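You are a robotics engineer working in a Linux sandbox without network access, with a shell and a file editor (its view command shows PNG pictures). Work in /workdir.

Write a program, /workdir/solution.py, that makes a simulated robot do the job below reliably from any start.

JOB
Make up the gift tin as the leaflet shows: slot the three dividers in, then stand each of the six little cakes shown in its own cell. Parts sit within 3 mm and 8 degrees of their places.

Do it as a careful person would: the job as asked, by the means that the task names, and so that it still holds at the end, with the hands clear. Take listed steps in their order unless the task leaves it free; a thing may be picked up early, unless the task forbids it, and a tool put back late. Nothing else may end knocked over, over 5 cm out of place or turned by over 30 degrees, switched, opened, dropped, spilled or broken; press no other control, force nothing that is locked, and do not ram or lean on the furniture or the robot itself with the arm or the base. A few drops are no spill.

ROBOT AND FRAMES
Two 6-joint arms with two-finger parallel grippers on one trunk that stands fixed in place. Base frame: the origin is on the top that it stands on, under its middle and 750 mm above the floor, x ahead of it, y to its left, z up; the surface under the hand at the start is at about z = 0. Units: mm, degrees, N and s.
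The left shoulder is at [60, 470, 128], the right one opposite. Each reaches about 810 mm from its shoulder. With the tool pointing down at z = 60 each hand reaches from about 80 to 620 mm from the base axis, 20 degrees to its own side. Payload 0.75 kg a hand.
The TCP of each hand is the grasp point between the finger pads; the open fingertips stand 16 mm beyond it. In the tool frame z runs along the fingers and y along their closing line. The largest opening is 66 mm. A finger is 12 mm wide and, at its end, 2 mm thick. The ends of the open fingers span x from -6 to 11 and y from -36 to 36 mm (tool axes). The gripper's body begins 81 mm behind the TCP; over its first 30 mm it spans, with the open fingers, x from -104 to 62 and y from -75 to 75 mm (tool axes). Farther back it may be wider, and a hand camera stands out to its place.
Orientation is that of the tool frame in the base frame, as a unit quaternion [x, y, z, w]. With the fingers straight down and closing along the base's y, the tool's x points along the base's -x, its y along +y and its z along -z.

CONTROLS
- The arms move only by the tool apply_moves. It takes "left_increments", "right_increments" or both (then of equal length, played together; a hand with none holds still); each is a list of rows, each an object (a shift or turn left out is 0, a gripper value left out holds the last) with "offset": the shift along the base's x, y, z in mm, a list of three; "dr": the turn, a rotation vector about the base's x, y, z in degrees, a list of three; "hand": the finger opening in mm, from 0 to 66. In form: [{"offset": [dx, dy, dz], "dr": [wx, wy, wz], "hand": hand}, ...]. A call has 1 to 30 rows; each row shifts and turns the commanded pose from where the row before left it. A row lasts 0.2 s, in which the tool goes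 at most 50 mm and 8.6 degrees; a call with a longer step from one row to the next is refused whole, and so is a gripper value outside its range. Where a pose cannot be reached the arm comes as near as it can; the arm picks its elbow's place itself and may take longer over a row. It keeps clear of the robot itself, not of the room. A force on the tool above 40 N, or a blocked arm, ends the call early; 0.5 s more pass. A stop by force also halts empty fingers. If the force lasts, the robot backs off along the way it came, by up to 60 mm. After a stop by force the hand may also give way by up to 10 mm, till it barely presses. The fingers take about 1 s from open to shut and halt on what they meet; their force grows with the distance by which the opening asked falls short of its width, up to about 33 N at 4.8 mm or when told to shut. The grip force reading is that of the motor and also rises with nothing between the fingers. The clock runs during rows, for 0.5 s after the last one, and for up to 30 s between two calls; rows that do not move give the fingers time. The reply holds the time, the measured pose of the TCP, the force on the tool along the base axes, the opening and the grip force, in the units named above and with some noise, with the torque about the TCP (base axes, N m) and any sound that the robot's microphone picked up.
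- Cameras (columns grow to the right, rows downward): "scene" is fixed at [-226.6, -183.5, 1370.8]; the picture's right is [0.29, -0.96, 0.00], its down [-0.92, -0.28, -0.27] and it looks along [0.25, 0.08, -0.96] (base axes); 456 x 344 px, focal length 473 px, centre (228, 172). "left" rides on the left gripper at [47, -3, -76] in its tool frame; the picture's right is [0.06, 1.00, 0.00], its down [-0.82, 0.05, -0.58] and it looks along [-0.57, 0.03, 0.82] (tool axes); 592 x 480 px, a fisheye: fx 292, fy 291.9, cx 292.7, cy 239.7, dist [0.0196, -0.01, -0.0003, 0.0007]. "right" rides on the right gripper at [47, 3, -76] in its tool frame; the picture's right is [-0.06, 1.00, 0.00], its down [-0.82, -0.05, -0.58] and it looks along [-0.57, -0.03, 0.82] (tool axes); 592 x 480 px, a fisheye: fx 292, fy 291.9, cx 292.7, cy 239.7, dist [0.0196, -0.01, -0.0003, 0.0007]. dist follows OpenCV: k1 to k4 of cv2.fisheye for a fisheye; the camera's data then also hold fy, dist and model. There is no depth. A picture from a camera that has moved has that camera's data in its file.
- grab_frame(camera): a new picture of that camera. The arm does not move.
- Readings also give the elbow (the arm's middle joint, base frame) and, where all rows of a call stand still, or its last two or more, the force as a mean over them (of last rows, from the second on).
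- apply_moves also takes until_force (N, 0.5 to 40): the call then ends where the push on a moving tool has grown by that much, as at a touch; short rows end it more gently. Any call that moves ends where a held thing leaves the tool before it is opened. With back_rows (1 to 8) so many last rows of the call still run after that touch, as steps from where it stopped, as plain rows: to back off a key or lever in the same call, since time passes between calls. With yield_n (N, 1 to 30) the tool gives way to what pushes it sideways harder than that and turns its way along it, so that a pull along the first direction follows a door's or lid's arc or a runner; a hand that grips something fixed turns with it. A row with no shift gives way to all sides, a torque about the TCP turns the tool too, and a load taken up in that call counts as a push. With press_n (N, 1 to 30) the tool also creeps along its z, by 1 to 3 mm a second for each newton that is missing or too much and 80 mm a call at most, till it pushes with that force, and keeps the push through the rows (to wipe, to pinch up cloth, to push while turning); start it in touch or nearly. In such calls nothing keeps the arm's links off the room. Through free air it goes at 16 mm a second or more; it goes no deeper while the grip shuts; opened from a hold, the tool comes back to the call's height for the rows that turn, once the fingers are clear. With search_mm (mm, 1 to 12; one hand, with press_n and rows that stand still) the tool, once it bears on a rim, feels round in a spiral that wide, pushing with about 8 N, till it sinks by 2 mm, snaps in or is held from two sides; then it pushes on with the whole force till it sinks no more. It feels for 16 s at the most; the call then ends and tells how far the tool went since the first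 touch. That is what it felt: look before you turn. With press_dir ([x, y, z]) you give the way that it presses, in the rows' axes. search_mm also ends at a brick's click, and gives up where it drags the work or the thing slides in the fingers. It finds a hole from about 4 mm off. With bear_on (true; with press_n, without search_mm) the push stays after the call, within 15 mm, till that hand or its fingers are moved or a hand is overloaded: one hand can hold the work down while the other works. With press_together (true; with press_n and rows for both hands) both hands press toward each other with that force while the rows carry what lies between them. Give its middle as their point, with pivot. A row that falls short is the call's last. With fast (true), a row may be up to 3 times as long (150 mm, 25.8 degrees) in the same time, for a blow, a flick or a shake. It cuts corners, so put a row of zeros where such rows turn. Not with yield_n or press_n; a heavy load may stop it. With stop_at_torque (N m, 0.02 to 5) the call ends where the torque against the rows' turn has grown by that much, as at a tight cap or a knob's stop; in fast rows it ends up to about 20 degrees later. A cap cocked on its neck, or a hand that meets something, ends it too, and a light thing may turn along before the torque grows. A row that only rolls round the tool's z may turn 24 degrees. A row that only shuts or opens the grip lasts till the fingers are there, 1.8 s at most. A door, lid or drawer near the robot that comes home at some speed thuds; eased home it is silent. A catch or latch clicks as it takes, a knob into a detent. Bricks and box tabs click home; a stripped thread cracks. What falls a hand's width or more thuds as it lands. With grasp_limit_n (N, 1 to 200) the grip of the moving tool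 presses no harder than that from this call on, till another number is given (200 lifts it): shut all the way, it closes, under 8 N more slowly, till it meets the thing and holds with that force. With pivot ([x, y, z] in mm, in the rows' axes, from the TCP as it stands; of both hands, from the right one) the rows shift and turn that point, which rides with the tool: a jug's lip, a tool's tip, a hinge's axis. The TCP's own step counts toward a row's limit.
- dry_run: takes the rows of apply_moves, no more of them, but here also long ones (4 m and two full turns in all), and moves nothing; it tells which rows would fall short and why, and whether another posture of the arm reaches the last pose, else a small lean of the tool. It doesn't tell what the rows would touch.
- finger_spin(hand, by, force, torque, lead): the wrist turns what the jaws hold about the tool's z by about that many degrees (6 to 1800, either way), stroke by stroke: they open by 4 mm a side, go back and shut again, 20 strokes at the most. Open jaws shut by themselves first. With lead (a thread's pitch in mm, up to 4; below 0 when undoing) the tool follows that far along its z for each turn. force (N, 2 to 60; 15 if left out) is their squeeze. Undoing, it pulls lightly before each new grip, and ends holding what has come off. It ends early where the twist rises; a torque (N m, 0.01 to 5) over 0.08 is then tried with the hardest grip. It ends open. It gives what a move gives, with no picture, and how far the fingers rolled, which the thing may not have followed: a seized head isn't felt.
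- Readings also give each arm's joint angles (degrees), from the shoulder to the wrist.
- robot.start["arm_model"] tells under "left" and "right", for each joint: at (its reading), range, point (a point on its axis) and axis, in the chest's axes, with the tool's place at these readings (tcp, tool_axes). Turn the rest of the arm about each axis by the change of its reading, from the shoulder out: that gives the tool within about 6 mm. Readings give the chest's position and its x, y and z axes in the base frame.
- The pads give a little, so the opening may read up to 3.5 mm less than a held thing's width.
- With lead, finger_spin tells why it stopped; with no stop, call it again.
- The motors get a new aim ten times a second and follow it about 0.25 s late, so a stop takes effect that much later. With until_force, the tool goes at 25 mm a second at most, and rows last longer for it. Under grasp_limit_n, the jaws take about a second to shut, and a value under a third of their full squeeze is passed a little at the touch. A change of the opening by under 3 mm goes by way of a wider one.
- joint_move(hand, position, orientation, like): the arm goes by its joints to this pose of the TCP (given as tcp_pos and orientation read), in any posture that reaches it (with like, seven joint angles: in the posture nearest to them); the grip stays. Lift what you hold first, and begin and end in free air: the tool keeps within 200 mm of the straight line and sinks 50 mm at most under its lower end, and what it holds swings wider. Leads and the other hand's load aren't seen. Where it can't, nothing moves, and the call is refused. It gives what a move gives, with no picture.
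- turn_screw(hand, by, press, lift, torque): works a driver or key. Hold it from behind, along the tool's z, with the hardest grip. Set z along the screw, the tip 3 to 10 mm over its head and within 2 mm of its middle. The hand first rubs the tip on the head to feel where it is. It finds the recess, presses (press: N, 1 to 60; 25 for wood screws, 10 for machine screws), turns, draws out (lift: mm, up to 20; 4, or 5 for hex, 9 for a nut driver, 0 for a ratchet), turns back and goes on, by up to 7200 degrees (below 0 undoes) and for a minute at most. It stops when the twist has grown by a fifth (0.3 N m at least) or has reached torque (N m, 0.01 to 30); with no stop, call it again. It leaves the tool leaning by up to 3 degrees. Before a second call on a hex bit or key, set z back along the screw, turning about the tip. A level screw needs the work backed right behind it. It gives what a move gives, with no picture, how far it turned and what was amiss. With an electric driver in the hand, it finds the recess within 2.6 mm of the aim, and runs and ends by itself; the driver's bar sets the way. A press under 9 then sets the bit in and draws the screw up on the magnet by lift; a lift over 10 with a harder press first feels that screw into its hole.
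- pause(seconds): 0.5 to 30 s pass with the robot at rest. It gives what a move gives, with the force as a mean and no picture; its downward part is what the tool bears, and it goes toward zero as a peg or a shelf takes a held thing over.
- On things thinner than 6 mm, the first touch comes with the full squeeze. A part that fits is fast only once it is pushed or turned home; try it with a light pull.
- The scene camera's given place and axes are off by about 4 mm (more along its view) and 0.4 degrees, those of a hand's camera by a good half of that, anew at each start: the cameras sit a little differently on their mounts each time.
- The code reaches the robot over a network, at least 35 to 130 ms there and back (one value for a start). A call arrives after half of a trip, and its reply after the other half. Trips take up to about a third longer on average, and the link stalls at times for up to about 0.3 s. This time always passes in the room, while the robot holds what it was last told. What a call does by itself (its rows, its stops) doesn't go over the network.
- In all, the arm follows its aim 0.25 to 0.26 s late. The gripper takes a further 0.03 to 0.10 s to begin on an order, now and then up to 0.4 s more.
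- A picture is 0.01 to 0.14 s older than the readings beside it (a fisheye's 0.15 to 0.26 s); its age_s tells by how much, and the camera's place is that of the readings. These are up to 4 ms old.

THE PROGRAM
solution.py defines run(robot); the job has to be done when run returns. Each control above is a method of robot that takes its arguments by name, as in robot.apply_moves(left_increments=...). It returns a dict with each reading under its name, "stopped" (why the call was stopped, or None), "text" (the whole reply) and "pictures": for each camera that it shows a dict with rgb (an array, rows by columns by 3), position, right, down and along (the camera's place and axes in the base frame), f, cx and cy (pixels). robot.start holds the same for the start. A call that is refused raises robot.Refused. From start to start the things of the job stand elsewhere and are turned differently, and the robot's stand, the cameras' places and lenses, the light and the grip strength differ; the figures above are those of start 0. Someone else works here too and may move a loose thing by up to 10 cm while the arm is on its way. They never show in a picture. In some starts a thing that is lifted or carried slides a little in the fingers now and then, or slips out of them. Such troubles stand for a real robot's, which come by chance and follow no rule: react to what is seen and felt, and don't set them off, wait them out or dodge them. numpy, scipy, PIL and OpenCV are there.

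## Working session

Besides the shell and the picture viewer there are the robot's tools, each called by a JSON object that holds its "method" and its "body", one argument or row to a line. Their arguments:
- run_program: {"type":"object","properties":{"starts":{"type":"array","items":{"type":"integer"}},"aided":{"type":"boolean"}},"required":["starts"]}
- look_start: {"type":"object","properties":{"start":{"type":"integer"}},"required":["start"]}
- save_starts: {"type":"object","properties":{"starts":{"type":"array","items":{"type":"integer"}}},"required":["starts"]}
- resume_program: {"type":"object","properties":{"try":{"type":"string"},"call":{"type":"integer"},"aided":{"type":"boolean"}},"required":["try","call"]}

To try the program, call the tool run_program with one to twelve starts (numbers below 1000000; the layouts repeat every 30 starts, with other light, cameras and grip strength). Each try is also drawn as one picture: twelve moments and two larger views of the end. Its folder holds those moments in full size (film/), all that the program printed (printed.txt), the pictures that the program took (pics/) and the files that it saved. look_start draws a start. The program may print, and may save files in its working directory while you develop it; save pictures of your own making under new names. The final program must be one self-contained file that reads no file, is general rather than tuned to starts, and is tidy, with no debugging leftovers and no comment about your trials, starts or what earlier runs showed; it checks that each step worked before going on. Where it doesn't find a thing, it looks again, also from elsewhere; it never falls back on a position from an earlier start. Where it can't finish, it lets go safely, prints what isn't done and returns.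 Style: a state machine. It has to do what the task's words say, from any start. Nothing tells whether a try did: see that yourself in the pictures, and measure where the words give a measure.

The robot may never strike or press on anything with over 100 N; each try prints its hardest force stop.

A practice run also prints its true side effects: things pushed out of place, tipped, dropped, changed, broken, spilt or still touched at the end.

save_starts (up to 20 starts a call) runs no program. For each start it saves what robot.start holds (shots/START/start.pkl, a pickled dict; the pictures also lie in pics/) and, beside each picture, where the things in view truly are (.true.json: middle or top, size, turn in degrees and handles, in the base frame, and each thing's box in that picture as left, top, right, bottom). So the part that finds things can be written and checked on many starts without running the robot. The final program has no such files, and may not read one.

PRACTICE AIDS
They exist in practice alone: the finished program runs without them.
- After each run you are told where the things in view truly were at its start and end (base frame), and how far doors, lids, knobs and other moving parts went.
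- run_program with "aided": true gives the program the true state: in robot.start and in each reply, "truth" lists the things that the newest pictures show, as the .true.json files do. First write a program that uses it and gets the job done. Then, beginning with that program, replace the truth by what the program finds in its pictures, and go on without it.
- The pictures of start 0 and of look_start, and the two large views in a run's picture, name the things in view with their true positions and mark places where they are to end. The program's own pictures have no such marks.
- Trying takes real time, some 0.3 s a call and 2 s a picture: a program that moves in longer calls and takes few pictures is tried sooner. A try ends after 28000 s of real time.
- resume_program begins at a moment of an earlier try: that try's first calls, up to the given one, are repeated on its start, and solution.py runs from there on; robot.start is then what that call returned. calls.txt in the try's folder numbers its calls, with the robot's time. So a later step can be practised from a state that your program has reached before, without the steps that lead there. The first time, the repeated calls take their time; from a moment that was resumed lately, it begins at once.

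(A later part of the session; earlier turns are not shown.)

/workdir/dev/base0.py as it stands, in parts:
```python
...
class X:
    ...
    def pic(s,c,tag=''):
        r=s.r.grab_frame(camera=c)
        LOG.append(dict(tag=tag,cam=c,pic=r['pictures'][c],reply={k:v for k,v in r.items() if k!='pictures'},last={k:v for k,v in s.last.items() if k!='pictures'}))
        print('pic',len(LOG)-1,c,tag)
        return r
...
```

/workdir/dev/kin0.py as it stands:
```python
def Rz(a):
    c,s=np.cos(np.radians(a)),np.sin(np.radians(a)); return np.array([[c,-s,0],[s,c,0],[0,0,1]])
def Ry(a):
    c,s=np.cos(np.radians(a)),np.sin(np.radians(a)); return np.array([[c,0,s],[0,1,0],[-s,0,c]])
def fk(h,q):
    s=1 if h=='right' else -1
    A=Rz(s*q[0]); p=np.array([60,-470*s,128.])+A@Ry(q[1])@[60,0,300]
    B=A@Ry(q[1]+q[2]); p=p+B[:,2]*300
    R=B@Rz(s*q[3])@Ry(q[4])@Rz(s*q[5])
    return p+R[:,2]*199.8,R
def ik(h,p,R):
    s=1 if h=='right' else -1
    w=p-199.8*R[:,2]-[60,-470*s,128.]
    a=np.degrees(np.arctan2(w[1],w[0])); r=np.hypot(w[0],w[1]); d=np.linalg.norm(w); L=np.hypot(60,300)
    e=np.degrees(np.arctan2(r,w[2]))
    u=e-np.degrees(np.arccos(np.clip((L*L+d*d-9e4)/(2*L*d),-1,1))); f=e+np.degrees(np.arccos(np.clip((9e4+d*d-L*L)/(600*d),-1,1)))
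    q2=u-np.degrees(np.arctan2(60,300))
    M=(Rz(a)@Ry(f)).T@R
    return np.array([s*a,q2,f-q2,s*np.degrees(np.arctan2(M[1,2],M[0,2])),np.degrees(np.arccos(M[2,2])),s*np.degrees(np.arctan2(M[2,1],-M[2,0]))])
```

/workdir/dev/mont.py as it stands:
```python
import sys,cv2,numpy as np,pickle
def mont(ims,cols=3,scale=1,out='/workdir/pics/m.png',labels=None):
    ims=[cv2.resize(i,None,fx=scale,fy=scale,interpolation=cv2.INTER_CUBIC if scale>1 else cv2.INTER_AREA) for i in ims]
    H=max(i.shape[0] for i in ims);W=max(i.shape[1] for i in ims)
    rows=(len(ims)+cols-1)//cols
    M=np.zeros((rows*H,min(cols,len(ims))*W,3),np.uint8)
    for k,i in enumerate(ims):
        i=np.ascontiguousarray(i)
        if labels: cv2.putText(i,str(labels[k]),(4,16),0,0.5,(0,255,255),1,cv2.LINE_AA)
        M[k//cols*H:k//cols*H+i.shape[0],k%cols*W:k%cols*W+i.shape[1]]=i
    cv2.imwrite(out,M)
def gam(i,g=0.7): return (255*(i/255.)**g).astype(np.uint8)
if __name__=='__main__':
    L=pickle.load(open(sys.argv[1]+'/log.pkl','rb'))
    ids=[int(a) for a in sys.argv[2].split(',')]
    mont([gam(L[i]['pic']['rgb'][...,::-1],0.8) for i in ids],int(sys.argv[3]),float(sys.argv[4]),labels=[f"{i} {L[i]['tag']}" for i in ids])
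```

```bash
cd /workdir; cat > dev/an1.py <<'E'
exec(open('dev/base0.py').read());exec(open('dev/kin0.py').read())
np.set_printoptions(precision=2,suppress=True,linewidth=200)
def jac(h,q):
    p,R=fk(h,q);J=np.zeros((6,6))
    for i in range(6):
        d=np.zeros(6);d[i]=1e-3;p1,R1=fk(h,q+d)
        J[:3,i]=(p1-p)/1000/np.radians(1e-3);J[3:,i]=Rot.from_matrix(R1@R.T).as_rotvec()/np.radians(1e-3)
    return J
if __name__=='__main__':
  import sys
  D=pickle.load(open(f'runs/005_start{sys.argv[1]}/D.pkl','rb'))
  for i,(h,c,l) in enumerate(D):
    if not eval(sys.argv[2]): continue
    qc=ik(h,*c);p=np.array(l[h+'_tcp_pos']);R=Rot.from_quat(l[h+'_orientation']).as_matrix()
    q=ik(h,p,R);qr=np.delete(l[h+'_joint angles'],2)
    F=np.r_[l.get(h+'_mean force',l[h+'_force']),l[h+'_moment']]
    print(i,h[0],q,'e',qc-q,'tau',jac(h,q).T@F, np.abs(q-qr).max().round(2))
E
python3 dev/an1.py 2 "i<44 and i%2 or 98<i<122"; python3 dev/mont.py runs/005_start21 0,2,3,5,7,9,11,12 4 0.75
```

```text
1 l [62.58 21.71 83.64 -0.04 73.98 62.48] e [ 0.3   1.16 -0.78  0.04  0.3   0.4 ] tau [-0.34 -1.69 -1.24 -0.31 -0.05 -0.15] 0.24
3 l [63.07 22.29 83.84  0.26 74.64 63.46] e [ 0.11  0.88 -1.28  0.54  0.44  0.22] tau [-0.26  0.34  2.27 -0.3   1.54 -0.13] 0.24
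5 l [63.22 22.44 83.7   1.34 75.39 64.35] e [ 0.26  1.03 -1.45  0.26  0.49  0.12] tau [-0.25  0.25  2.17 -0.27  1.42 -0.12] 0.1
7 l [63.56 22.66 83.6   1.79 76.22 65.04] e [ 0.22  1.11 -1.65  0.61  0.45  0.24] tau [-0.17  0.76  3.43 -0.26  2.15 -0.13] 0.12
9 l [63.72 22.85 83.45  2.89 76.91 65.97] e [ 0.36  1.22 -1.79  0.31  0.56  0.11] tau [-0.11  1.04  3.71 -0.31  2.21 -0.14] 0.15
11 l [64.26 23.22 83.09  3.44 77.72 66.96] e [ 0.12  1.15 -1.73  0.56  0.56 -0.08] tau [-0.22  0.86  3.34 -0.37  2.09 -0.17] 0.09
13 l [64.29 23.26 82.99  2.94 77.19 66.76] e [-0.21  0.81 -1.34  0.26  0.29 -0.68] tau [-0.05  0.7   2.72  0.08  1.8   0.12] 0.14
15 l [64.25 23.33 82.89  2.15 76.65 65.88] e [-0.47  0.44 -0.94  0.25  0.03 -0.6 ] tau [0.24 0.16 0.88 0.27 0.66 0.14] 0.09
17 l [63.88 23.26 82.98  1.48 75.83 65.21] e [-0.4   0.21 -0.73  0.12  0.05 -0.73] tau [ 0.22  0.02 -0.18  0.26 -0.06  0.12] 0.14
19 l [63.64 23.31 83.29  0.65 74.72 64.38] e [-0.46 -0.14 -0.74  0.15  0.35 -0.7 ] tau [ 0.33 -0.4  -3.2   0.31 -2.13  0.11] 0.12
21 l [63.36 23.25 83.51 -0.27 74.27 63.44] e [-0.48 -0.38 -0.66  0.27  0.01 -0.56] tau [ 0.23  0.13 -1.95  0.2  -1.44  0.11] 0.14
23 l [63.05 22.74 84.16 -0.96 72.88 62.65] e [-0.48 -0.17 -1.01  0.16  0.59 -0.57] tau [ 0.33 -0.11 -3.1   0.32 -2.25  0.15] 0.16
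25 l [62.7  22.58 84.21 -1.7  72.35 61.59] e [-0.42 -0.31 -0.75  0.1   0.32 -0.32] tau [ 0.25 -0.24 -3.34  0.25 -2.34  0.14] 0.19
27 l [62.63 22.57 84.17 -1.23 73.03 62.3 ] e [-0.05 -0.   -1.02  0.43  0.45 -0.22] tau [-0.25  0.69 -0.2  -0.15 -0.38  0.04] 0.07
29 l [62.73 22.53 84.15 -0.54 73.57 62.89] e [ 0.14  0.34 -1.3   0.54  0.71 -0.01] tau [-0.41  0.18 -0.61 -0.33 -0.66 -0.09] 0.14
31 l [63.13 22.49 83.94  0.16 74.8  63.54] e [ 0.05  0.68 -1.39  0.64  0.28  0.14] tau [-0.24  1.19  3.08 -0.23  1.67 -0.11] 0.11
33 l [63.3  22.49 83.86  1.29 75.28 64.44] e [ 0.18  0.98 -1.61  0.31  0.6   0.04] tau [-0.12  0.74  2.8  -0.24  1.67 -0.13] 0.14
35 l [63.56 22.8  83.37  1.9  76.36 65.14] e [ 0.22  0.97 -1.42  0.5   0.32  0.14] tau [-0.19  0.98  3.16 -0.26  1.84 -0.06] 0.1
37 l [63.93 23.06 83.16  2.84 77.1  65.85] e [ 0.15  1.01 -1.51  0.36  0.38  0.23] tau [-0.31  0.94  3.38 -0.3   2.07 -0.05] 0.16
39 l [64.2  23.34 82.88  3.64 77.65 66.86] e [ 0.18  1.03 -1.52  0.36  0.62  0.02] tau [-0.04  0.85  3.27 -0.31  2.   -0.14] 0.08
41 l [64.22 23.45 82.69  3.64 77.74 66.89] e [ 0.16  0.92 -1.34  0.36  0.54 -0.01] tau [-0.04  0.43  2.28 -0.26  1.47 -0.12] 0.09
43 l [ 52.54 -11.1  124.7   -0.02  66.23  52.66] e [-0.23  0.7   0.12  0.02 -0.67 -0.35] tau [ 0.13 -0.13 -2.59  0.29 -1.52  0.15] 0.1
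99 r [ 48.03  -9.86 115.47   0.26  74.45  48.19] e [-0.31  0.29  0.35 -0.26 -0.71 -0.47] tau [-0.12 -0.48 -2.91  0.07 -1.66  0.09] 0.16
100 r [57.8  34.94 68.13  5.55 95.85 54.08] e [ 0.31  1.27 -2.13  0.25  0.96  0.23] tau [ 0.11  0.93  3.17 -0.26  2.04 -0.11] 0.08
101 r [58.61 38.64 62.54  2.82 99.96 55.9 ] e [ 0.45  1.29 -2.17 -0.09  0.89  0.24] tau [-0.01  1.12  3.54 -0.08  2.44 -0.15] 0.14
102 r [ 56.6   46.84  36.21  11.06 112.13  40.64] e [-0.02  1.56 -3.42 -0.27  1.66 -0.51] tau [0.7  1.16 2.6  0.   2.4  0.18] 0.14
103 r [ 56.62  44.84  41.29  11.02 105.86  37.82] e [-0.04 -0.26 -1.82 -0.36  0.88 -0.17] tau [-0.67 -1.21 -4.26  0.16 -4.03  0.09] 0.06
104 r [ 63.16  18.63  79.36  -8.31  87.4  -43.72] e [ 0.78 -1.25  0.93 -1.4  -1.46  0.39] tau [ 0.11 -0.18 -3.27 -0.19 -2.34  0.1 ] 0.2
105 r [ 63.39  17.35  81.16  -7.45  85.86 -44.55] e [ 0.52 -1.51  1.39 -1.04 -1.99  0.27] tau [ 0.09 -0.03 -3.04 -0.14 -2.35  0.1 ] 0.06
106 r [ 49.73  -0.64 105.     6.52  78.79   8.69] e [ 0.06  0.14  0.03 -0.49 -0.71  0.52] tau [ 0.   -0.08 -2.77  0.05 -1.68 -0.12] 0.09
107 r [ 47.81   2.67 101.     8.88  83.81   1.75] e [ 0.37  0.9  -0.83 -0.88 -0.41  0.04] tau [ 0.44  0.57  2.91 -0.05  1.52  0.1 ] 0.13
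108 r [ 49.47   1.73 107.43  20.    83.58  21.16] e [ 0.44  0.18 -0.12 -0.25 -0.36  0.12] tau [-0.79  0.04 -2.76  0.04 -1.76 -0.08] 0.1
109 r [ 51.06  -1.78 110.38  19.74  79.23  23.61] e [ 0.49  0.23 -0.05 -0.56 -0.53  0.22] tau [-0.71 -0.   -2.56  0.09 -1.59 -0.11] 0.18
110 r [66.48 15.33 97.67 -5.02 58.17  5.89] e [ 0.92  1.09 -1.43 -1.81 -0.38  1.29] tau [-0.42  0.72  3.31  0.17  2.07  0.16] 0.17
111 r [67.   20.4  88.91 -7.34 68.    4.38] e [ 0.73  0.94 -1.24 -1.25 -0.57  0.47] tau [-0.57  0.66  3.06  0.14  1.88  0.15] 0.18
112 r [ 60.31   3.14 108.4  -12.12  78.44  15.56] e [ 0.33 -0.03  0.46 -1.17 -0.65  1.45] tau [ 0.65 -0.12 -2.75 -0.01 -1.85 -0.1 ] 0.16
113 r [ 59.25   0.61 110.8   -9.02  74.07  16.28] e [ 0.16 -0.11  0.37 -0.84 -0.94  1.02] tau [ 0.42 -0.24 -2.72 -0.17 -1.56 -0.12] 0.1
114 r [ 51.57  -7.32 117.9   13.79  54.31 -56.63] e [ 0.15 -0.48  1.24 -0.66 -2.65  0.35] tau [ 0.13 -0.28 -2.55  0.32 -1.37  0.04] 0.12
115 r [ 51.87  -8.82 121.31  16.21  47.57 -56.46] e [ 0.77 -0.5   1.1  -0.68 -2.51  0.97] tau [-0.57 -0.09 -2.67 -0.14 -1.52 -0.15] 0.21
116 r [ 52.54  -6.61 112.42   7.98  79.66 -39.6 ] e [ 0.87  0.19  0.22 -0.82 -1.73  0.72] tau [-0.05  0.51  2.48 -0.29  1.22 -0.1 ] 0.14
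117 r [ 52.45  -3.59 109.42   8.43  83.07 -35.71] e [ 0.77  0.59 -0.15 -0.8  -1.52  0.86] tau [ 0.22  0.53  2.74 -0.26  1.29 -0.12] 0.13
118 r [ 54.08  -4.68 116.41  19.29  64.9   44.84] e [ 0.06  0.37 -0.06  0.18 -0.37 -0.33] tau [-0.8   0.03 -2.67 -0.1  -1.65 -0.12] 0.14
119 r [ 53.29  -2.77 113.68  20.87  70.81  43.39] e [-0.25  1.45 -1.15  0.05 -0.1  -0.81] tau [ 0.82  0.46  2.49 -0.09  1.32  0.06] 0.18
120 r [ 58.19   2.3  101.7   10.35  65.83  -7.18] e [ 0.83  0.83 -0.67 -1.11 -1.36  0.38] tau [ 0.    0.79  3.28 -0.16  1.96  0.12] 0.1
121 r [ 59.01   1.88 103.9    8.46  61.93  -3.91] e [ 0.73 -0.22  0.51 -1.04 -1.45  0.97] tau [-0.73 -0.07 -2.9  -0.15 -1.83 -0.07] 0.1
```

View /workdir/pics/m.png

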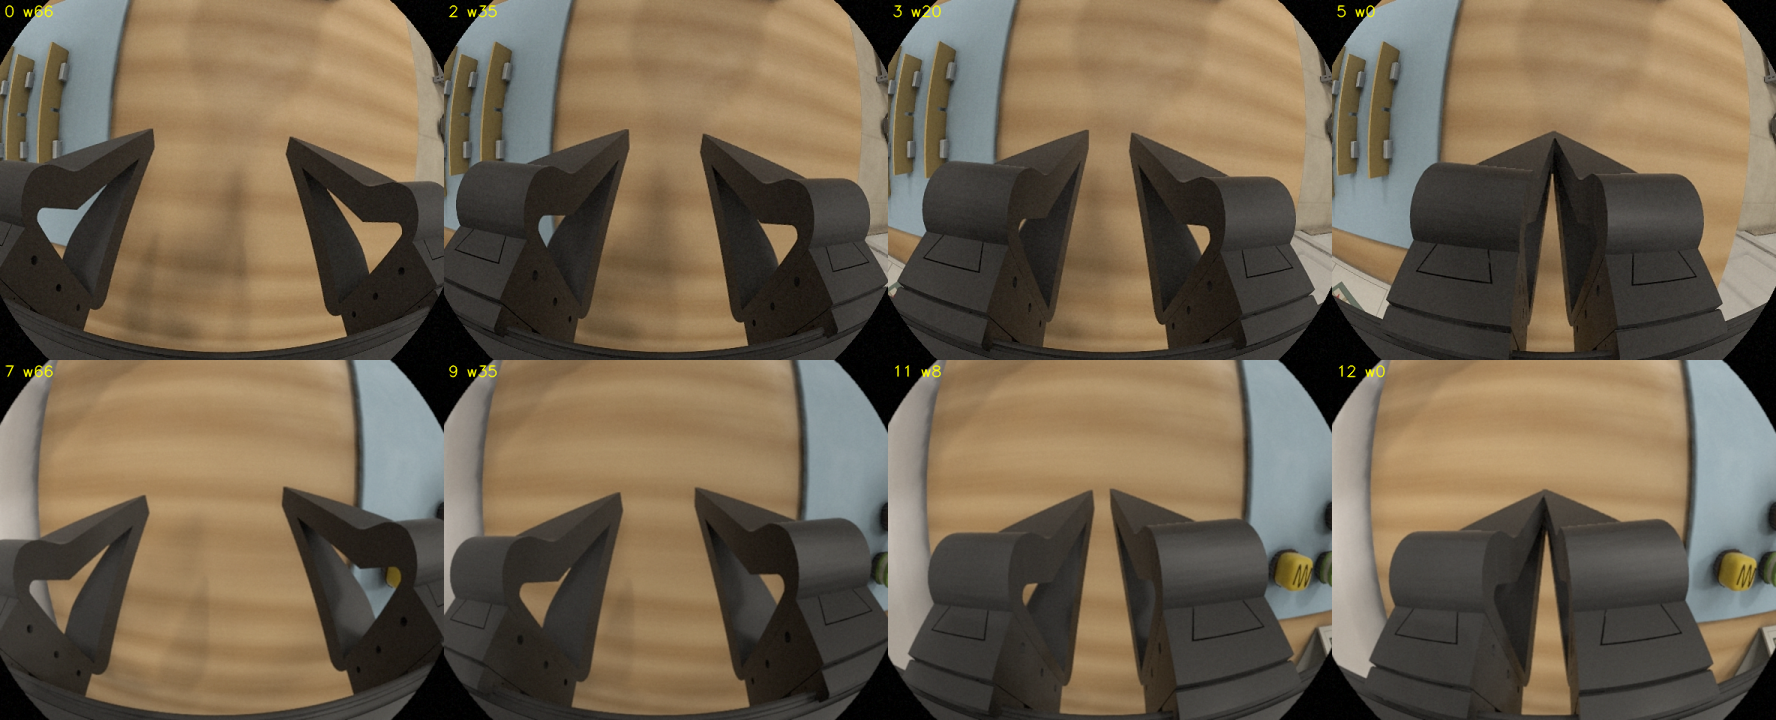

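```bash
cd /workdir; cat > dev/an2.py <<'E'
import sys; sys.path.insert(0,'dev')
from an1 import *
D=pickle.load(open(f'runs/005_start{sys.argv[1]}/D.pkl','rb'))
def bestq(h,l):
    p=np.array(l[h+'_tcp_pos']);R=Rot.from_quat(l[h+'_orientation']).as_matrix()
    qr=np.delete(l[h+'_joint angles'],2)
    J=jac(h,qr);p1,R1=fk(h,qr)
    A=np.vstack([np.eye(6)/0.04,J[:3]*17.45/0.1,J[3:]/0.07]);b=np.r_[np.zeros(6),(p-p1)/0.1,Rot.from_matrix(R@R1.T).as_rotvec(degrees=True)/0.07]
    return qr+np.linalg.lstsq(A,b,rcond=None)[0]
pq=None
for i,(h,c,l) in enumerate(D):
    q=bestq(h,l);p=np.array(l[h+'_tcp_pos'])
    if eval(sys.argv[2]): print(i,h[0],'dq',q-pq,'e',ik(h,*c)-q,'dp',p-pp,'dc',c[0]-pc)
    pq=q;pp=p;pc=c[0]
E
python3 dev/an2.py 21 "59<i<98"
```

```text
60 r dq [ 45.57  -9.83  -1.67  -3.95 -13.2   47.  ] e [ 0.21  0.98 -0.85 -0.07 -0.31  0.16] dp [-68.9 214.9  47.9] dc [-70. 220.  50.]
61 r dq [ 0.24  0.19 -0.08 -0.05  0.13  0.42] e [ 0.12  0.94 -0.92  0.38 -0.04  0.14] dp [-1.1  0.7 -0.7] dc [-2.12  0.81 -0.14]
62 r dq [ 0.07 -0.   -0.18  0.36  0.29  0.5 ] e [ 0.2   1.09 -0.89  0.42  0.07  0.03] dp [-1.3  0.9  0.9] dc [-2.12  0.8  -0.12]
63 r dq [ 0.18  0.28 -0.22  0.37  0.5   0.16] e [ 0.17  0.96 -0.82  0.44 -0.03  0.27] dp [-2.1  0.8 -0.5] dc [-2.13  0.8  -0.11]
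64 r dq [ 0.19  0.31 -0.25  0.44  0.63  0.5 ] e [ 0.13  0.8  -0.72  0.41 -0.26  0.17] dp [-2.7  0.8 -0.5] dc [-2.14  0.8  -0.09]
65 r dq [ 0.19  0.03 -0.02  0.37 -0.04  0.58] e [ 0.09  0.92 -0.85  0.43  0.18 -0.01] dp [-1.7  1.6 -0.1] dc [-2.14  0.8  -0.07]
66 r dq [-0.02  0.13 -0.08  0.41  0.59  0.43] e [ 0.25  0.94 -0.92  0.42 -0.01 -0.04] dp [-1.9 -0.6 -0.3] dc [-2.15  0.79 -0.06]
67 r dq [ 0.31  0.27 -0.31  0.32  0.64  0.18] e [ 0.09  0.82 -0.76  0.51 -0.25  0.18] dp [-2.8  1.2  0.1] dc [-2.15  0.79 -0.04]
68 r dq [ 0.14  0.05 -0.1   0.37  0.16  0.6 ] e [ 0.09  0.91 -0.81  0.53 -0.01 -0.02] dp [-1.6  1.2  0.2] dc [-2.16  0.79 -0.03]
69 r dq [ 0.16  0.26 -0.27  0.42  0.57  0.53] e [ 0.08  0.8  -0.69  0.51 -0.18 -0.15] dp [-2.2  0.9  0. ] dc [-2.16  0.78 -0.01]
70 r dq [ 0.13  0.26 -0.23  0.4   0.54  0.49] e [ 0.1   0.69 -0.6   0.51 -0.33 -0.24] dp [-2.2  0.6 -0.2] dc [-2.17  0.78  0.01]
71 r dq [ 0.02  0.02 -0.06 -0.07 -0.33  0.01] e [-0.07  0.52 -0.39  0.18 -0.39 -0.65] dp [1.  1.2 0.1] dc [ 2.17 -0.78 -0.01]
72 r dq [-0.02 -0.01  0.01 -0.52 -0.48 -0.69] e [-0.2   0.38 -0.26  0.3  -0.31 -0.36] dp [ 2.4  0.2 -0.2] dc [ 2.16 -0.78  0.01]
73 r dq [ 0.01 -0.   -0.02 -0.12 -0.42 -0.43] e [-0.36  0.23 -0.09  0.02 -0.29 -0.32] dp [1.2 1.1 0. ] dc [ 2.16 -0.79  0.03]
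74 r dq [-0.03 -0.01  0.01 -0.59 -0.39 -0.27] e [-0.48  0.09  0.06  0.21 -0.3  -0.45] dp [ 2.5 -0.2 -0.1] dc [ 2.15 -0.79  0.04]
75 r dq [-0.28 -0.03  0.06 -0.5  -0.31 -0.31] e [-0.35 -0.02  0.14  0.31 -0.4  -0.54] dp [ 3.1 -1.3 -0.3] dc [ 2.15 -0.79  0.06]
76 r dq [-0.07 -0.04  0.06 -0.02 -0.18 -0.61] e [-0.43 -0.14  0.24 -0.07 -0.62 -0.33] dp [0.6 0.  0. ] dc [ 2.14 -0.8   0.07]
77 r dq [-0.11 -0.29  0.22 -0.69 -0.7  -0.31] e [-0.47  0.01  0.16  0.22 -0.32 -0.42] dp [ 3.1 -0.7  0.5] dc [ 2.14 -0.8   0.09]
78 r dq [-0.25 -0.02  0.11  0.02 -0.2  -0.29] e [-0.37 -0.12  0.2  -0.2  -0.53 -0.53] dp [ 1.1 -0.7 -0.4] dc [ 2.13 -0.8   0.11]
79 r dq [-0.13 -0.27  0.41 -0.61 -0.61 -0.42] e [-0.39  0.   -0.06  0.01 -0.31 -0.51] dp [ 2.3 -1.7 -0.5] dc [ 2.12 -0.8   0.12]
80 r dq [ 0.01 -0.1   0.11 -0.58 -0.47 -0.18] e [-0.55 -0.04 -0.01  0.19 -0.24 -0.73] dp [ 2.1 -0.2  0.1] dc [ 2.12 -0.81  0.14]
81 r dq [-0.29 -0.29  0.26 -0.5  -0.64 -0.8 ] e [-0.41  0.09 -0.12  0.3  -0.   -0.33] dp [ 3.2 -1.2  0.4] dc [ 2.11 -0.81  0.16]
82 r dq [-0.16 -0.03  0.04 -0.02  0.03 -0.19] e [-0.4  -0.03 -0.01 -0.09 -0.43 -0.54] dp [ 0.6 -0.9  0. ] dc [ 2.1  -0.81  0.17]
83 r dq [-0.06 -0.1   0.07 -0.46 -0.53 -0.39] e [-0.5  -0.08  0.07 -0.03 -0.3  -0.56] dp [2.3 0.2 0.3] dc [ 2.1  -0.82  0.19]
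84 r dq [-0.15 -0.09  0.05 -0.55 -0.07 -0.43] e [-0.49 -0.14  0.17  0.12 -0.63 -0.53] dp [ 2.2 -1.7  0.3] dc [ 2.09 -0.82  0.2 ]
85 r dq [-0.01 -0.09  0.18  0.29 -0.22  0.  ] e [-0.34  0.09 -0.16  0.24 -0.01 -0.13] dp [-0.8  0.4 -0.4] dc [-2.09  0.82 -0.2 ]
86 r dq [-0.03 -0.05  0.05  0.46  0.3   0.01] e [-0.16  0.3  -0.35  0.18  0.08  0.26] dp [-1.9 -0.2  0.1] dc [-2.1   0.82 -0.19]
87 r dq [ 0.04 -0.01 -0.01  0.35  0.4   0.6 ] e [-0.05  0.46 -0.49  0.23  0.09  0.06] dp [-1.8 -0.3  0.1] dc [-2.1   0.81 -0.17]
88 r dq [-0.01  0.05 -0.03  0.41  0.8   0.2 ] e [ 0.11  0.56 -0.61  0.22 -0.32  0.27] dp [-2.6 -1.4 -0.2] dc [-2.11  0.81 -0.16]
89 r dq [-0.   -0.03 -0.03  0.4   0.23  0.41] e [ 0.26  0.74 -0.73  0.22 -0.14  0.26] dp [-1.4  0.3  0.4] dc [-2.12  0.81 -0.14]
90 r dq [ 0.16  0.02 -0.03  0.31  0.24  0.61] e [ 0.25  0.87 -0.85  0.31  0.02  0.06] dp [-2.   0.7  0. ] dc [-2.12  0.8  -0.12]
91 r dq [ 0.16  0.27 -0.24  0.39  0.55  0.5 ] e [ 0.24  0.75 -0.75  0.32 -0.14 -0.04] dp [-2.2  0.7 -0.3] dc [-2.13  0.8  -0.11]
92 r dq [ 0.19  0.01 -0.01  0.42  0.18  0.11] e [ 0.2   0.88 -0.89  0.3   0.08  0.25] dp [-2.3  1.   0. ] dc [-2.14  0.8  -0.09]
93 r dq [ 0.15  0.25 -0.26  0.38  0.71  0.57] e [ 0.2   0.78 -0.78  0.31 -0.23  0.07] dp [-2.4  0.4 -0.1] dc [-2.14  0.8  -0.07]
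94 r dq [ 0.17  0.05 -0.14  0.35  0.29  0.53] e [ 0.19  0.89 -0.79  0.36 -0.13 -0.06] dp [-1.9  1.   0.5] dc [-2.15  0.79 -0.06]
95 r dq [ 0.21  0.29 -0.24  0.36  0.5   0.07] e [ 0.13  0.74 -0.7   0.4  -0.22  0.27] dp [-2.2  1.  -0.4] dc [-2.15  0.79 -0.04]
96 r dq [ 0.22  0.01 -0.05  0.3   0.02  0.62] e [ 0.06  0.89 -0.81  0.5   0.15  0.05] dp [-1.8  1.4  0.2] dc [-2.16  0.79 -0.03]
97 r dq [ 0.1   0.09 -0.03  0.49  0.47  0.47] e [ 0.11  0.95 -0.92  0.41  0.09 -0.02] dp [-2.6  0.1 -0.2] dc [-2.16  0.78 -0.01]
```

```bash
cd /workdir; cat > dev/col.py <<'E'
import sys; sys.path.insert(0,'dev')
from mont import *
ims=[];lab=[]
for s in range(0,40):
    d=pickle.load(open(f'shots/{s}/start.pkl','rb'))
    c='left' if s%2 else 'right'
    ims.append(d['pictures'][c]['rgb'][...,::-1]);lab.append(f'{s}{c[0]}')
mont(ims[:36],6,0.5,labels=lab)
E
python3 dev/col.py
```

```text
(no output)
```

View /workdir/pics/m.png

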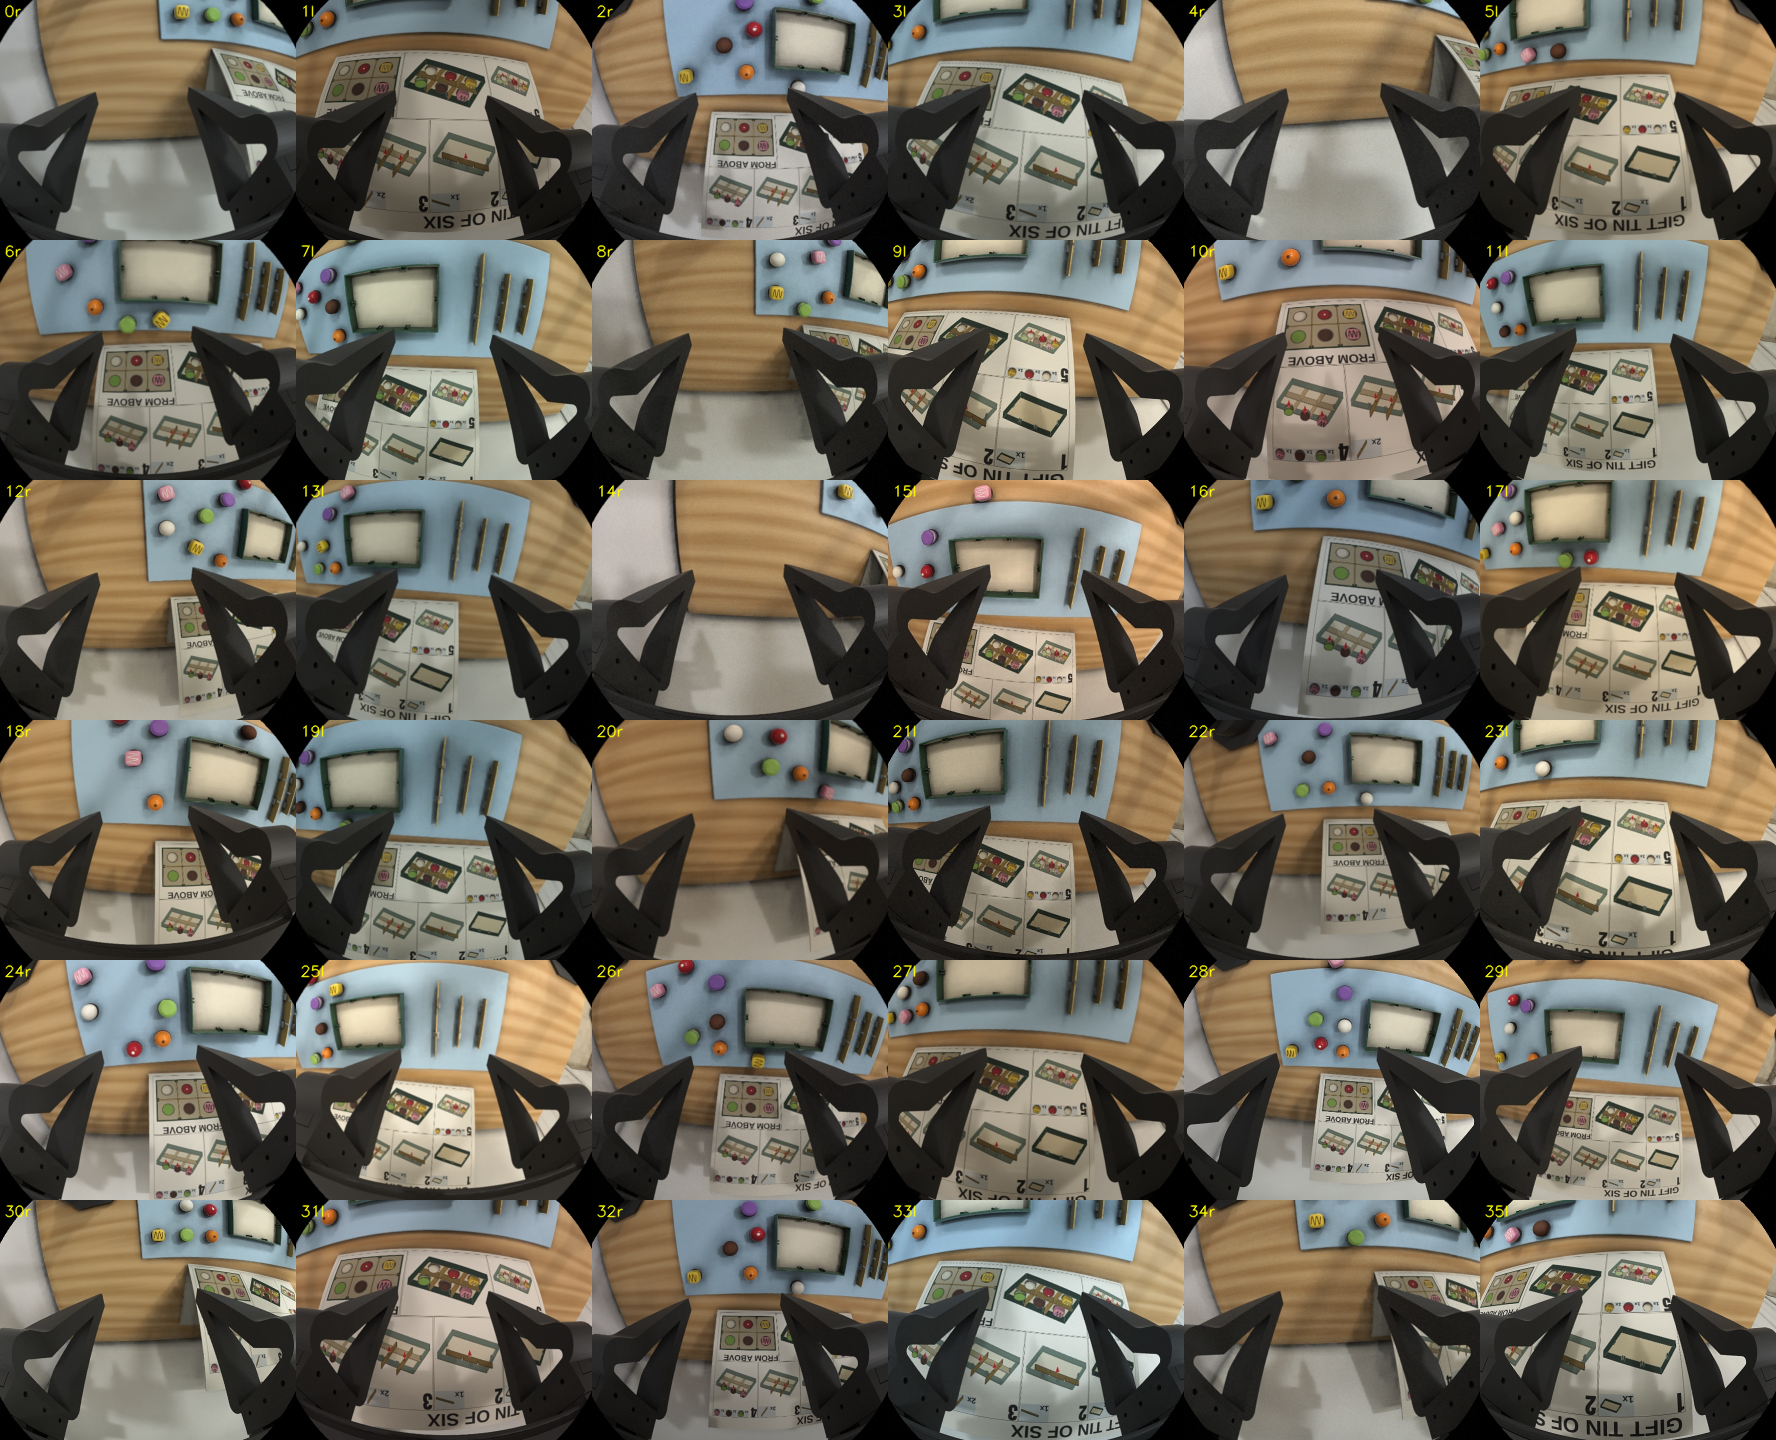

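```bash
cd /workdir; cat > dev/v0.py <<'E'
import numpy as np, cv2, pickle, json
from scipy.spatial.transform import Rotation as Rot
from scipy import ndimage
def rot(v): return Rot.from_rotvec(v,degrees=True).as_matrix()
def rotvec(R): return Rot.from_matrix(R).as_rotvec(degrees=True)
def ramp(x,a,b): return np.clip((x-a)/(b-a),0,1)
BLUE=np.array([120.,155,175])
class View:
    def __init__(s,pic):
        s.raw=pic['rgb'];s.f=np.array([pic['f'],pic.get('fy',pic['f'])]);s.c=np.array([pic['cx'],pic['cy']])
        s.k=pic.get('dist');s.R=np.array([pic['right'],pic['down'],pic['along']],float).T
        u,_,v=np.linalg.svd(s.R);s.R=u@v
        s.p=np.array(pic['position'],float)
        im=s.raw.astype(np.float32);b=cv2.blur(im,(5,5))
        m=(b[...,2]>1.15*b[...,0])&(b[...,1]>1.1*b[...,0])&(b[...,2]>75)&(b[...,2]>0.95*b[...,1])
        s.nb=m.sum()
        s.gain=BLUE/np.median(b[m],0) if m.sum()>500 else np.ones(3)
        s.img=im*s.gain.astype(np.float32)
    def cam(s,X):
        r=np.hypot(X[...,0],X[...,1])+1e-9
        if s.k is None: return X[...,:2]/np.maximum(X[...,2:],1)*s.f+s.c
        t=np.arctan2(r,X[...,2]);t2=t*t;k=s.k
        d=t*(1+t2*(k[0]+t2*(k[1]+t2*(k[2]+t2*k[3]))))
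        return X[...,:2]*(d/r)[...,None]*s.f+s.c
    def project(s,P): return s.cam((np.asarray(P,float)-s.p)@s.R)
    def ray(s,uv):
        m=(np.asarray(uv,float)-s.c)/s.f
        if s.k is None:
            X=np.concatenate([m,np.ones_like(m[...,:1])],-1);X/=np.linalg.norm(X,axis=-1,keepdims=True)
        else:
            d=np.linalg.norm(m,axis=-1,keepdims=True)+1e-9;t=d.copy();k=s.k
            for i in range(6):
                t2=t*t;t=d/(1+t2*(k[0]+t2*(k[1]+t2*(k[2]+t2*k[3]))))
            X=np.concatenate([m/d*np.sin(t),np.cos(t)],-1)
        return X@s.R.T
    def sample(s,uv,img=None):
        uv=np.asarray(uv,np.float32);sh=uv.shape[:-1]
        m=uv.reshape(sh[0],-1,2)
        o=cv2.remap(s.img if img is None else img,m[...,0],m[...,1],cv2.INTER_LINEAR)
        return o.reshape(sh+o.shape[2:])
def tcp(l,h): return np.array(l[h+'_tcp_pos'],float),Rot.from_quat(l[h+'_orientation']).as_matrix()
E
cat > dev/col2.py <<'E'
import sys; sys.path.insert(0,'dev')
from v0 import *; from mont import *
np.set_printoptions(precision=2,suppress=True,linewidth=200)
for s in range(0,14):
    d=pickle.load(open(f'shots/{s}/start.pkl','rb'))
    for h in('left','right'):
        v=View(d['pictures'][h]);p,R=tcp(d,h)
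        print(s,h,R.T@(v.p-p),R.T@v.R[:,2],(R.T@v.R[:,0]),v.gain,v.nb,v.f,v.c)
# chroma histogram
H=np.zeros((3,500,500));C=np.zeros((3,500,500,3))
for r in ['005_start2','005_start21','005_start54']:
    L=pickle.load(open(f'runs/{r}/log.pkl','rb'))
    for e in L[14::2]:
        v=View(e['pic']);b=cv2.GaussianBlur(v.img,(0,0),1)[20:400,60:530].reshape(-1,3)+4
        x=np.clip((np.log(b[:,0]/b[:,1])*160+200).astype(int),0,499);y=np.clip((np.log(b[:,2]/b[:,1])*160+330).astype(int),0,499)
        k=np.digitize(b.max(1),[60,110])
        np.add.at(H,(k,y,x),1);np.add.at(C,(k,y,x),b)
ims=[]
for k in range(3):
    c=C[k]/np.maximum(H[k],1)[...,None];c=c/np.maximum(c.max(2,keepdims=True),1)*255*np.clip(np.log1p(H[k])/8,0,1)[...,None]
    c=np.ascontiguousarray(c.astype(np.uint8)[...,::-1])
    for t in np.arange(-2,2.1,.5):
        cv2.line(c,(int(200+160*t),0),(int(200+160*t),500),(60,60,60));cv2.line(c,(0,int(330+160*t)),(500,int(330+160*t)),(60,60,60))
    ims.append(c)
mont(ims,3,1.2)
E
python3 dev/col2.py
```

```text
0 left [ 47.29  -1.92 -75.55] [-0.57  0.04  0.82] [ 0.06  1.   -0.  ] [0.9  0.94 1.  ] 36582 [292.  291.9] [292.7 239.7]
0 right [ 47.59   3.54 -76.58] [-0.57 -0.03  0.82] [-0.06  1.   -0.  ] [0.92 0.98 1.02] 15816 [292.  291.9] [292.7 239.7]
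1 left [ 46.34  -2.55 -75.62] [-0.57  0.03  0.82] [0.06 1.   0.  ] [1.13 1.27 1.35] 31152 [292.  291.9] [292.7 239.7]
1 right [ 46.15   3.4  -76.61] [-0.57 -0.03  0.82] [-0.06  1.    0.  ] [1. 1. 1.] 25 [292.  291.9] [292.7 239.7]
2 left [ 46.75  -2.27 -75.4 ] [-0.57  0.04  0.82] [ 0.06  1.   -0.  ] [0.92 1.02 1.05] 45885 [292.  291.9] [292.7 239.7]
2 right [ 47.24   3.74 -76.61] [-0.57 -0.03  0.82] [-0.06  1.   -0.  ] [0.93 1.02 1.03] 50373 [292.  291.9] [292.7 239.7]
3 left [ 46.34  -2.25 -75.42] [-0.57  0.03  0.82] [0.06 1.   0.  ] [0.98 1.04 1.09] 38135 [292.  291.9] [292.7 239.7]
3 right [ 46.25   3.63 -76.72] [-0.57 -0.03  0.82] [-0.06  1.   -0.  ] [0.87 0.93 0.97] 34504 [292.  291.9] [292.7 239.7]
4 left [ 46.13  -2.3  -75.41] [-0.57  0.03  0.82] [0.06 1.   0.  ] [0.95 1.02 1.05] 49202 [292.  291.9] [292.7 239.7]
4 right [ 46.38   3.89 -76.39] [-0.57 -0.04  0.82] [-0.06  1.    0.  ] [0.76 0.85 0.9 ] 1262 [292.  291.9] [292.7 239.7]
5 left [ 47.    -1.86 -75.59] [-0.57  0.04  0.82] [0.06 1.   0.  ] [1.04 1.18 1.3 ] 9490 [292.  291.9] [292.7 239.7]
5 right [ 47.05   3.78 -76.93] [-0.57 -0.03  0.82] [-0.06  1.   -0.  ] [0.81 0.92 1.02] 23051 [292.  291.9] [292.7 239.7]
6 left [ 48.06  -2.63 -75.58] [-0.57  0.04  0.82] [ 0.06  1.   -0.  ] [0.87 0.96 1.02] 30183 [292.  291.9] [292.7 239.7]
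6 right [ 48.05   2.74 -76.7 ] [-0.57 -0.03  0.82] [-0.06  1.   -0.  ] [1.   1.09 1.16] 51718 [292.  291.9] [292.7 239.7]
7 left [ 46.95  -1.72 -75.4 ] [-0.57  0.03  0.82] [0.06 1.   0.  ] [0.92 0.98 1.04] 65275 [292.  291.9] [292.7 239.7]
7 right [ 47.7   3.5 -76.5] [-0.57 -0.03  0.82] [-0.06  1.   -0.  ] [0.9  0.96 1.01] 54185 [292.  291.9] [292.7 239.7]
8 left [ 47.51  -2.14 -75.47] [-0.58  0.03  0.82] [0.06 1.   0.  ] [0.72 0.81 0.9 ] 5314 [292.  291.9] [292.7 239.7]
8 right [ 48.14   3.25 -76.65] [-0.58 -0.03  0.82] [-0.06  1.    0.  ] [0.9  0.98 1.05] 25398 [292.  291.9] [292.7 239.7]
9 left [ 46.57  -3.76 -75.41] [-0.57  0.04  0.82] [ 0.06  1.   -0.  ] [0.84 0.95 1.04] 33880 [292.  291.9] [292.7 239.7]
9 right [ 46.56   1.69 -76.5 ] [-0.57 -0.03  0.82] [-0.06  1.   -0.  ] [0.85 0.95 1.03] 35158 [292.  291.9] [292.7 239.7]
10 left [ 45.9   -2.78 -75.41] [-0.57  0.03  0.82] [0.06 1.   0.  ] [1.17 1.25 1.29] 36254 [292.  291.9] [292.7 239.7]
10 right [ 46.54   3.28 -76.32] [-0.57 -0.03  0.82] [-0.06  1.   -0.  ] [0.93 1.09 1.16] 3472 [292.  291.9] [292.7 239.7]
11 left [ 46.53  -3.87 -75.33] [-0.57  0.03  0.82] [0.06 1.   0.  ] [0.92 1.02 1.11] 55292 [292.  291.9] [292.7 239.7]
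11 right [ 46.28   1.66 -76.69] [-0.57 -0.04  0.82] [-0.06  1.    0.  ] [0.83 0.92 0.99] 32961 [292.  291.9] [292.7 239.7]
12 left [ 46.57  -2.06 -75.48] [-0.57  0.03  0.82] [0.06 1.   0.  ] [0.83 0.92 0.98] 6728 [292.  291.9] [292.7 239.7]
12 right [ 46.92   3.44 -76.46] [-0.57 -0.03  0.82] [-0.06  1.   -0.  ] [0.85 0.96 1.05] 36473 [292.  291.9] [292.7 239.7]
13 left [ 46.08  -3.3  -75.52] [-0.57  0.04  0.82] [ 0.06  1.   -0.  ] [1.04 1.12 1.18] 58137 [292.  291.9] [292.7 239.7]
13 right [ 46.03   2.47 -76.71] [-0.58 -0.03  0.82] [-0.06  1.   -0.  ] [0.97 1.08 1.16] 40639 [292.  291.9] [292.7 239.7]
```

View /workdir/pics/m.png

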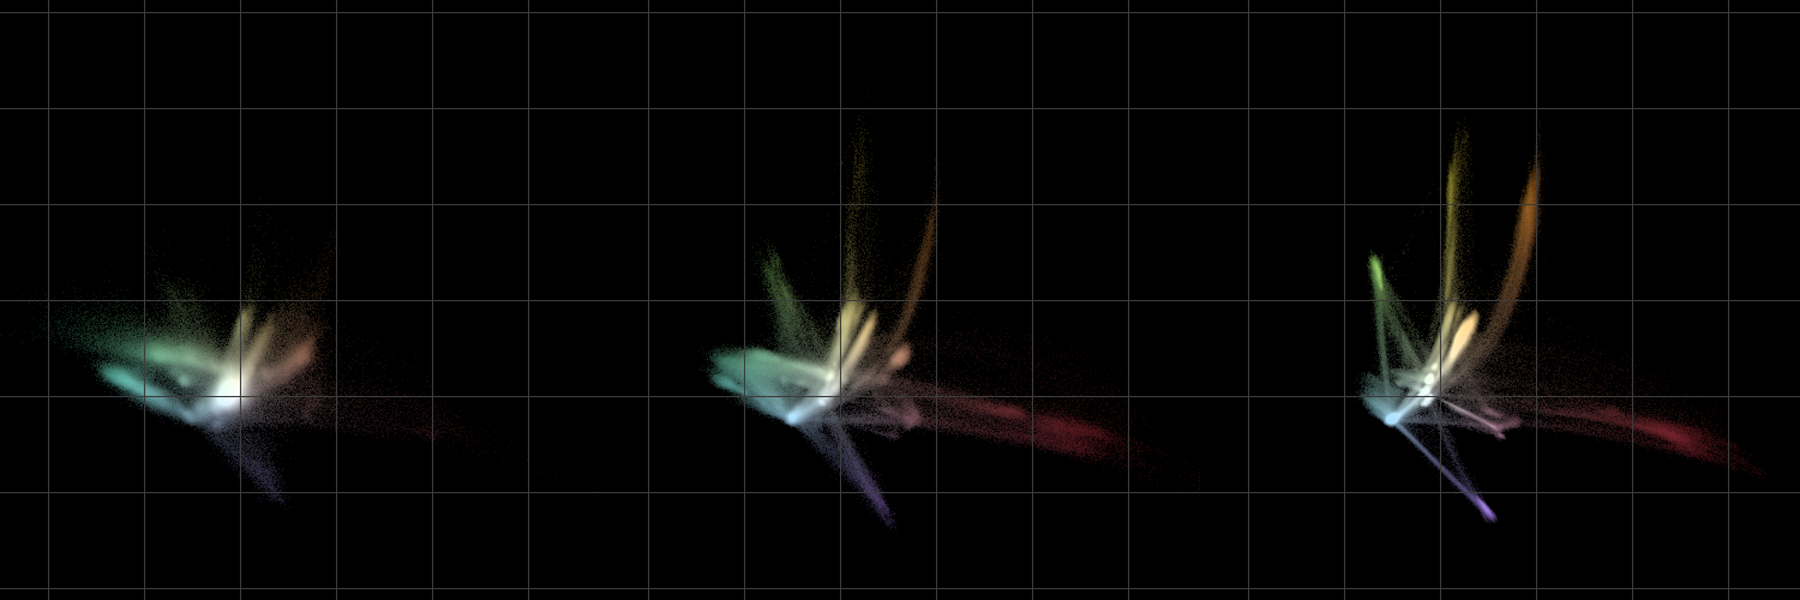

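```bash
cd /workdir; cat > dev/f1.py <<'E'
import sys; sys.path.insert(0,'dev')
from v0 import *; from mont import *
np.set_printoptions(precision=4,suppress=True,linewidth=200)
ims=[]
for h in('left','right'):
    A=[];P=[];Rs=[]
    for s in range(40):
        d=pickle.load(open(f'shots/{s}/start.pkl','rb'))
        A.append(d['pictures'][h]['rgb']);v=View(d['pictures'][h]);p,R=tcp(d,h);P.append(R.T@(v.p-p));Rs.append(R.T@v.R)
    Rm=Rot.from_matrix(Rs).mean().as_matrix()
    print(h,np.mean(P,0),np.std(P,0),np.std([rotvec(r@Rm.T) for r in Rs],0));print(Rm.T,rotvec(Rm))
    m=np.mean(A,0).astype(np.uint8)[...,::-1]
    ims.append(m)
cv2.imwrite('pics/m1.png',cv2.resize(gam(ims[0]),None,fx=2.5,fy=2.5,interpolation=cv2.INTER_CUBIC))
mont([gam(ims[0][160:230,150:220]),gam(ims[0][160:230,370:440]),gam(ims[1][160:230,160:230]),gam(ims[1][160:230,370:440])],4,6)
E
python3 dev/f1.py
```

```text
left [ 46.7368  -2.6607 -75.4739] [0.5802 0.6045 0.1393] [0.0632 0.0758 0.0643]
[[ 0.06    0.9982  0.    ]
 [-0.8167  0.0491 -0.5749]
 [-0.5739  0.0345  0.8182]] [-28.0784 -26.4409  83.6161]
right [ 46.8099   3.0509 -76.5637] [0.7404 0.7135 0.1644] [0.0686 0.0643 0.0617]
[[-0.0601  0.9982 -0.0004]
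 [-0.8167 -0.0494 -0.5749]
 [-0.5739 -0.0342  0.8182]] [-26.8839 -28.5125  90.2329]
```

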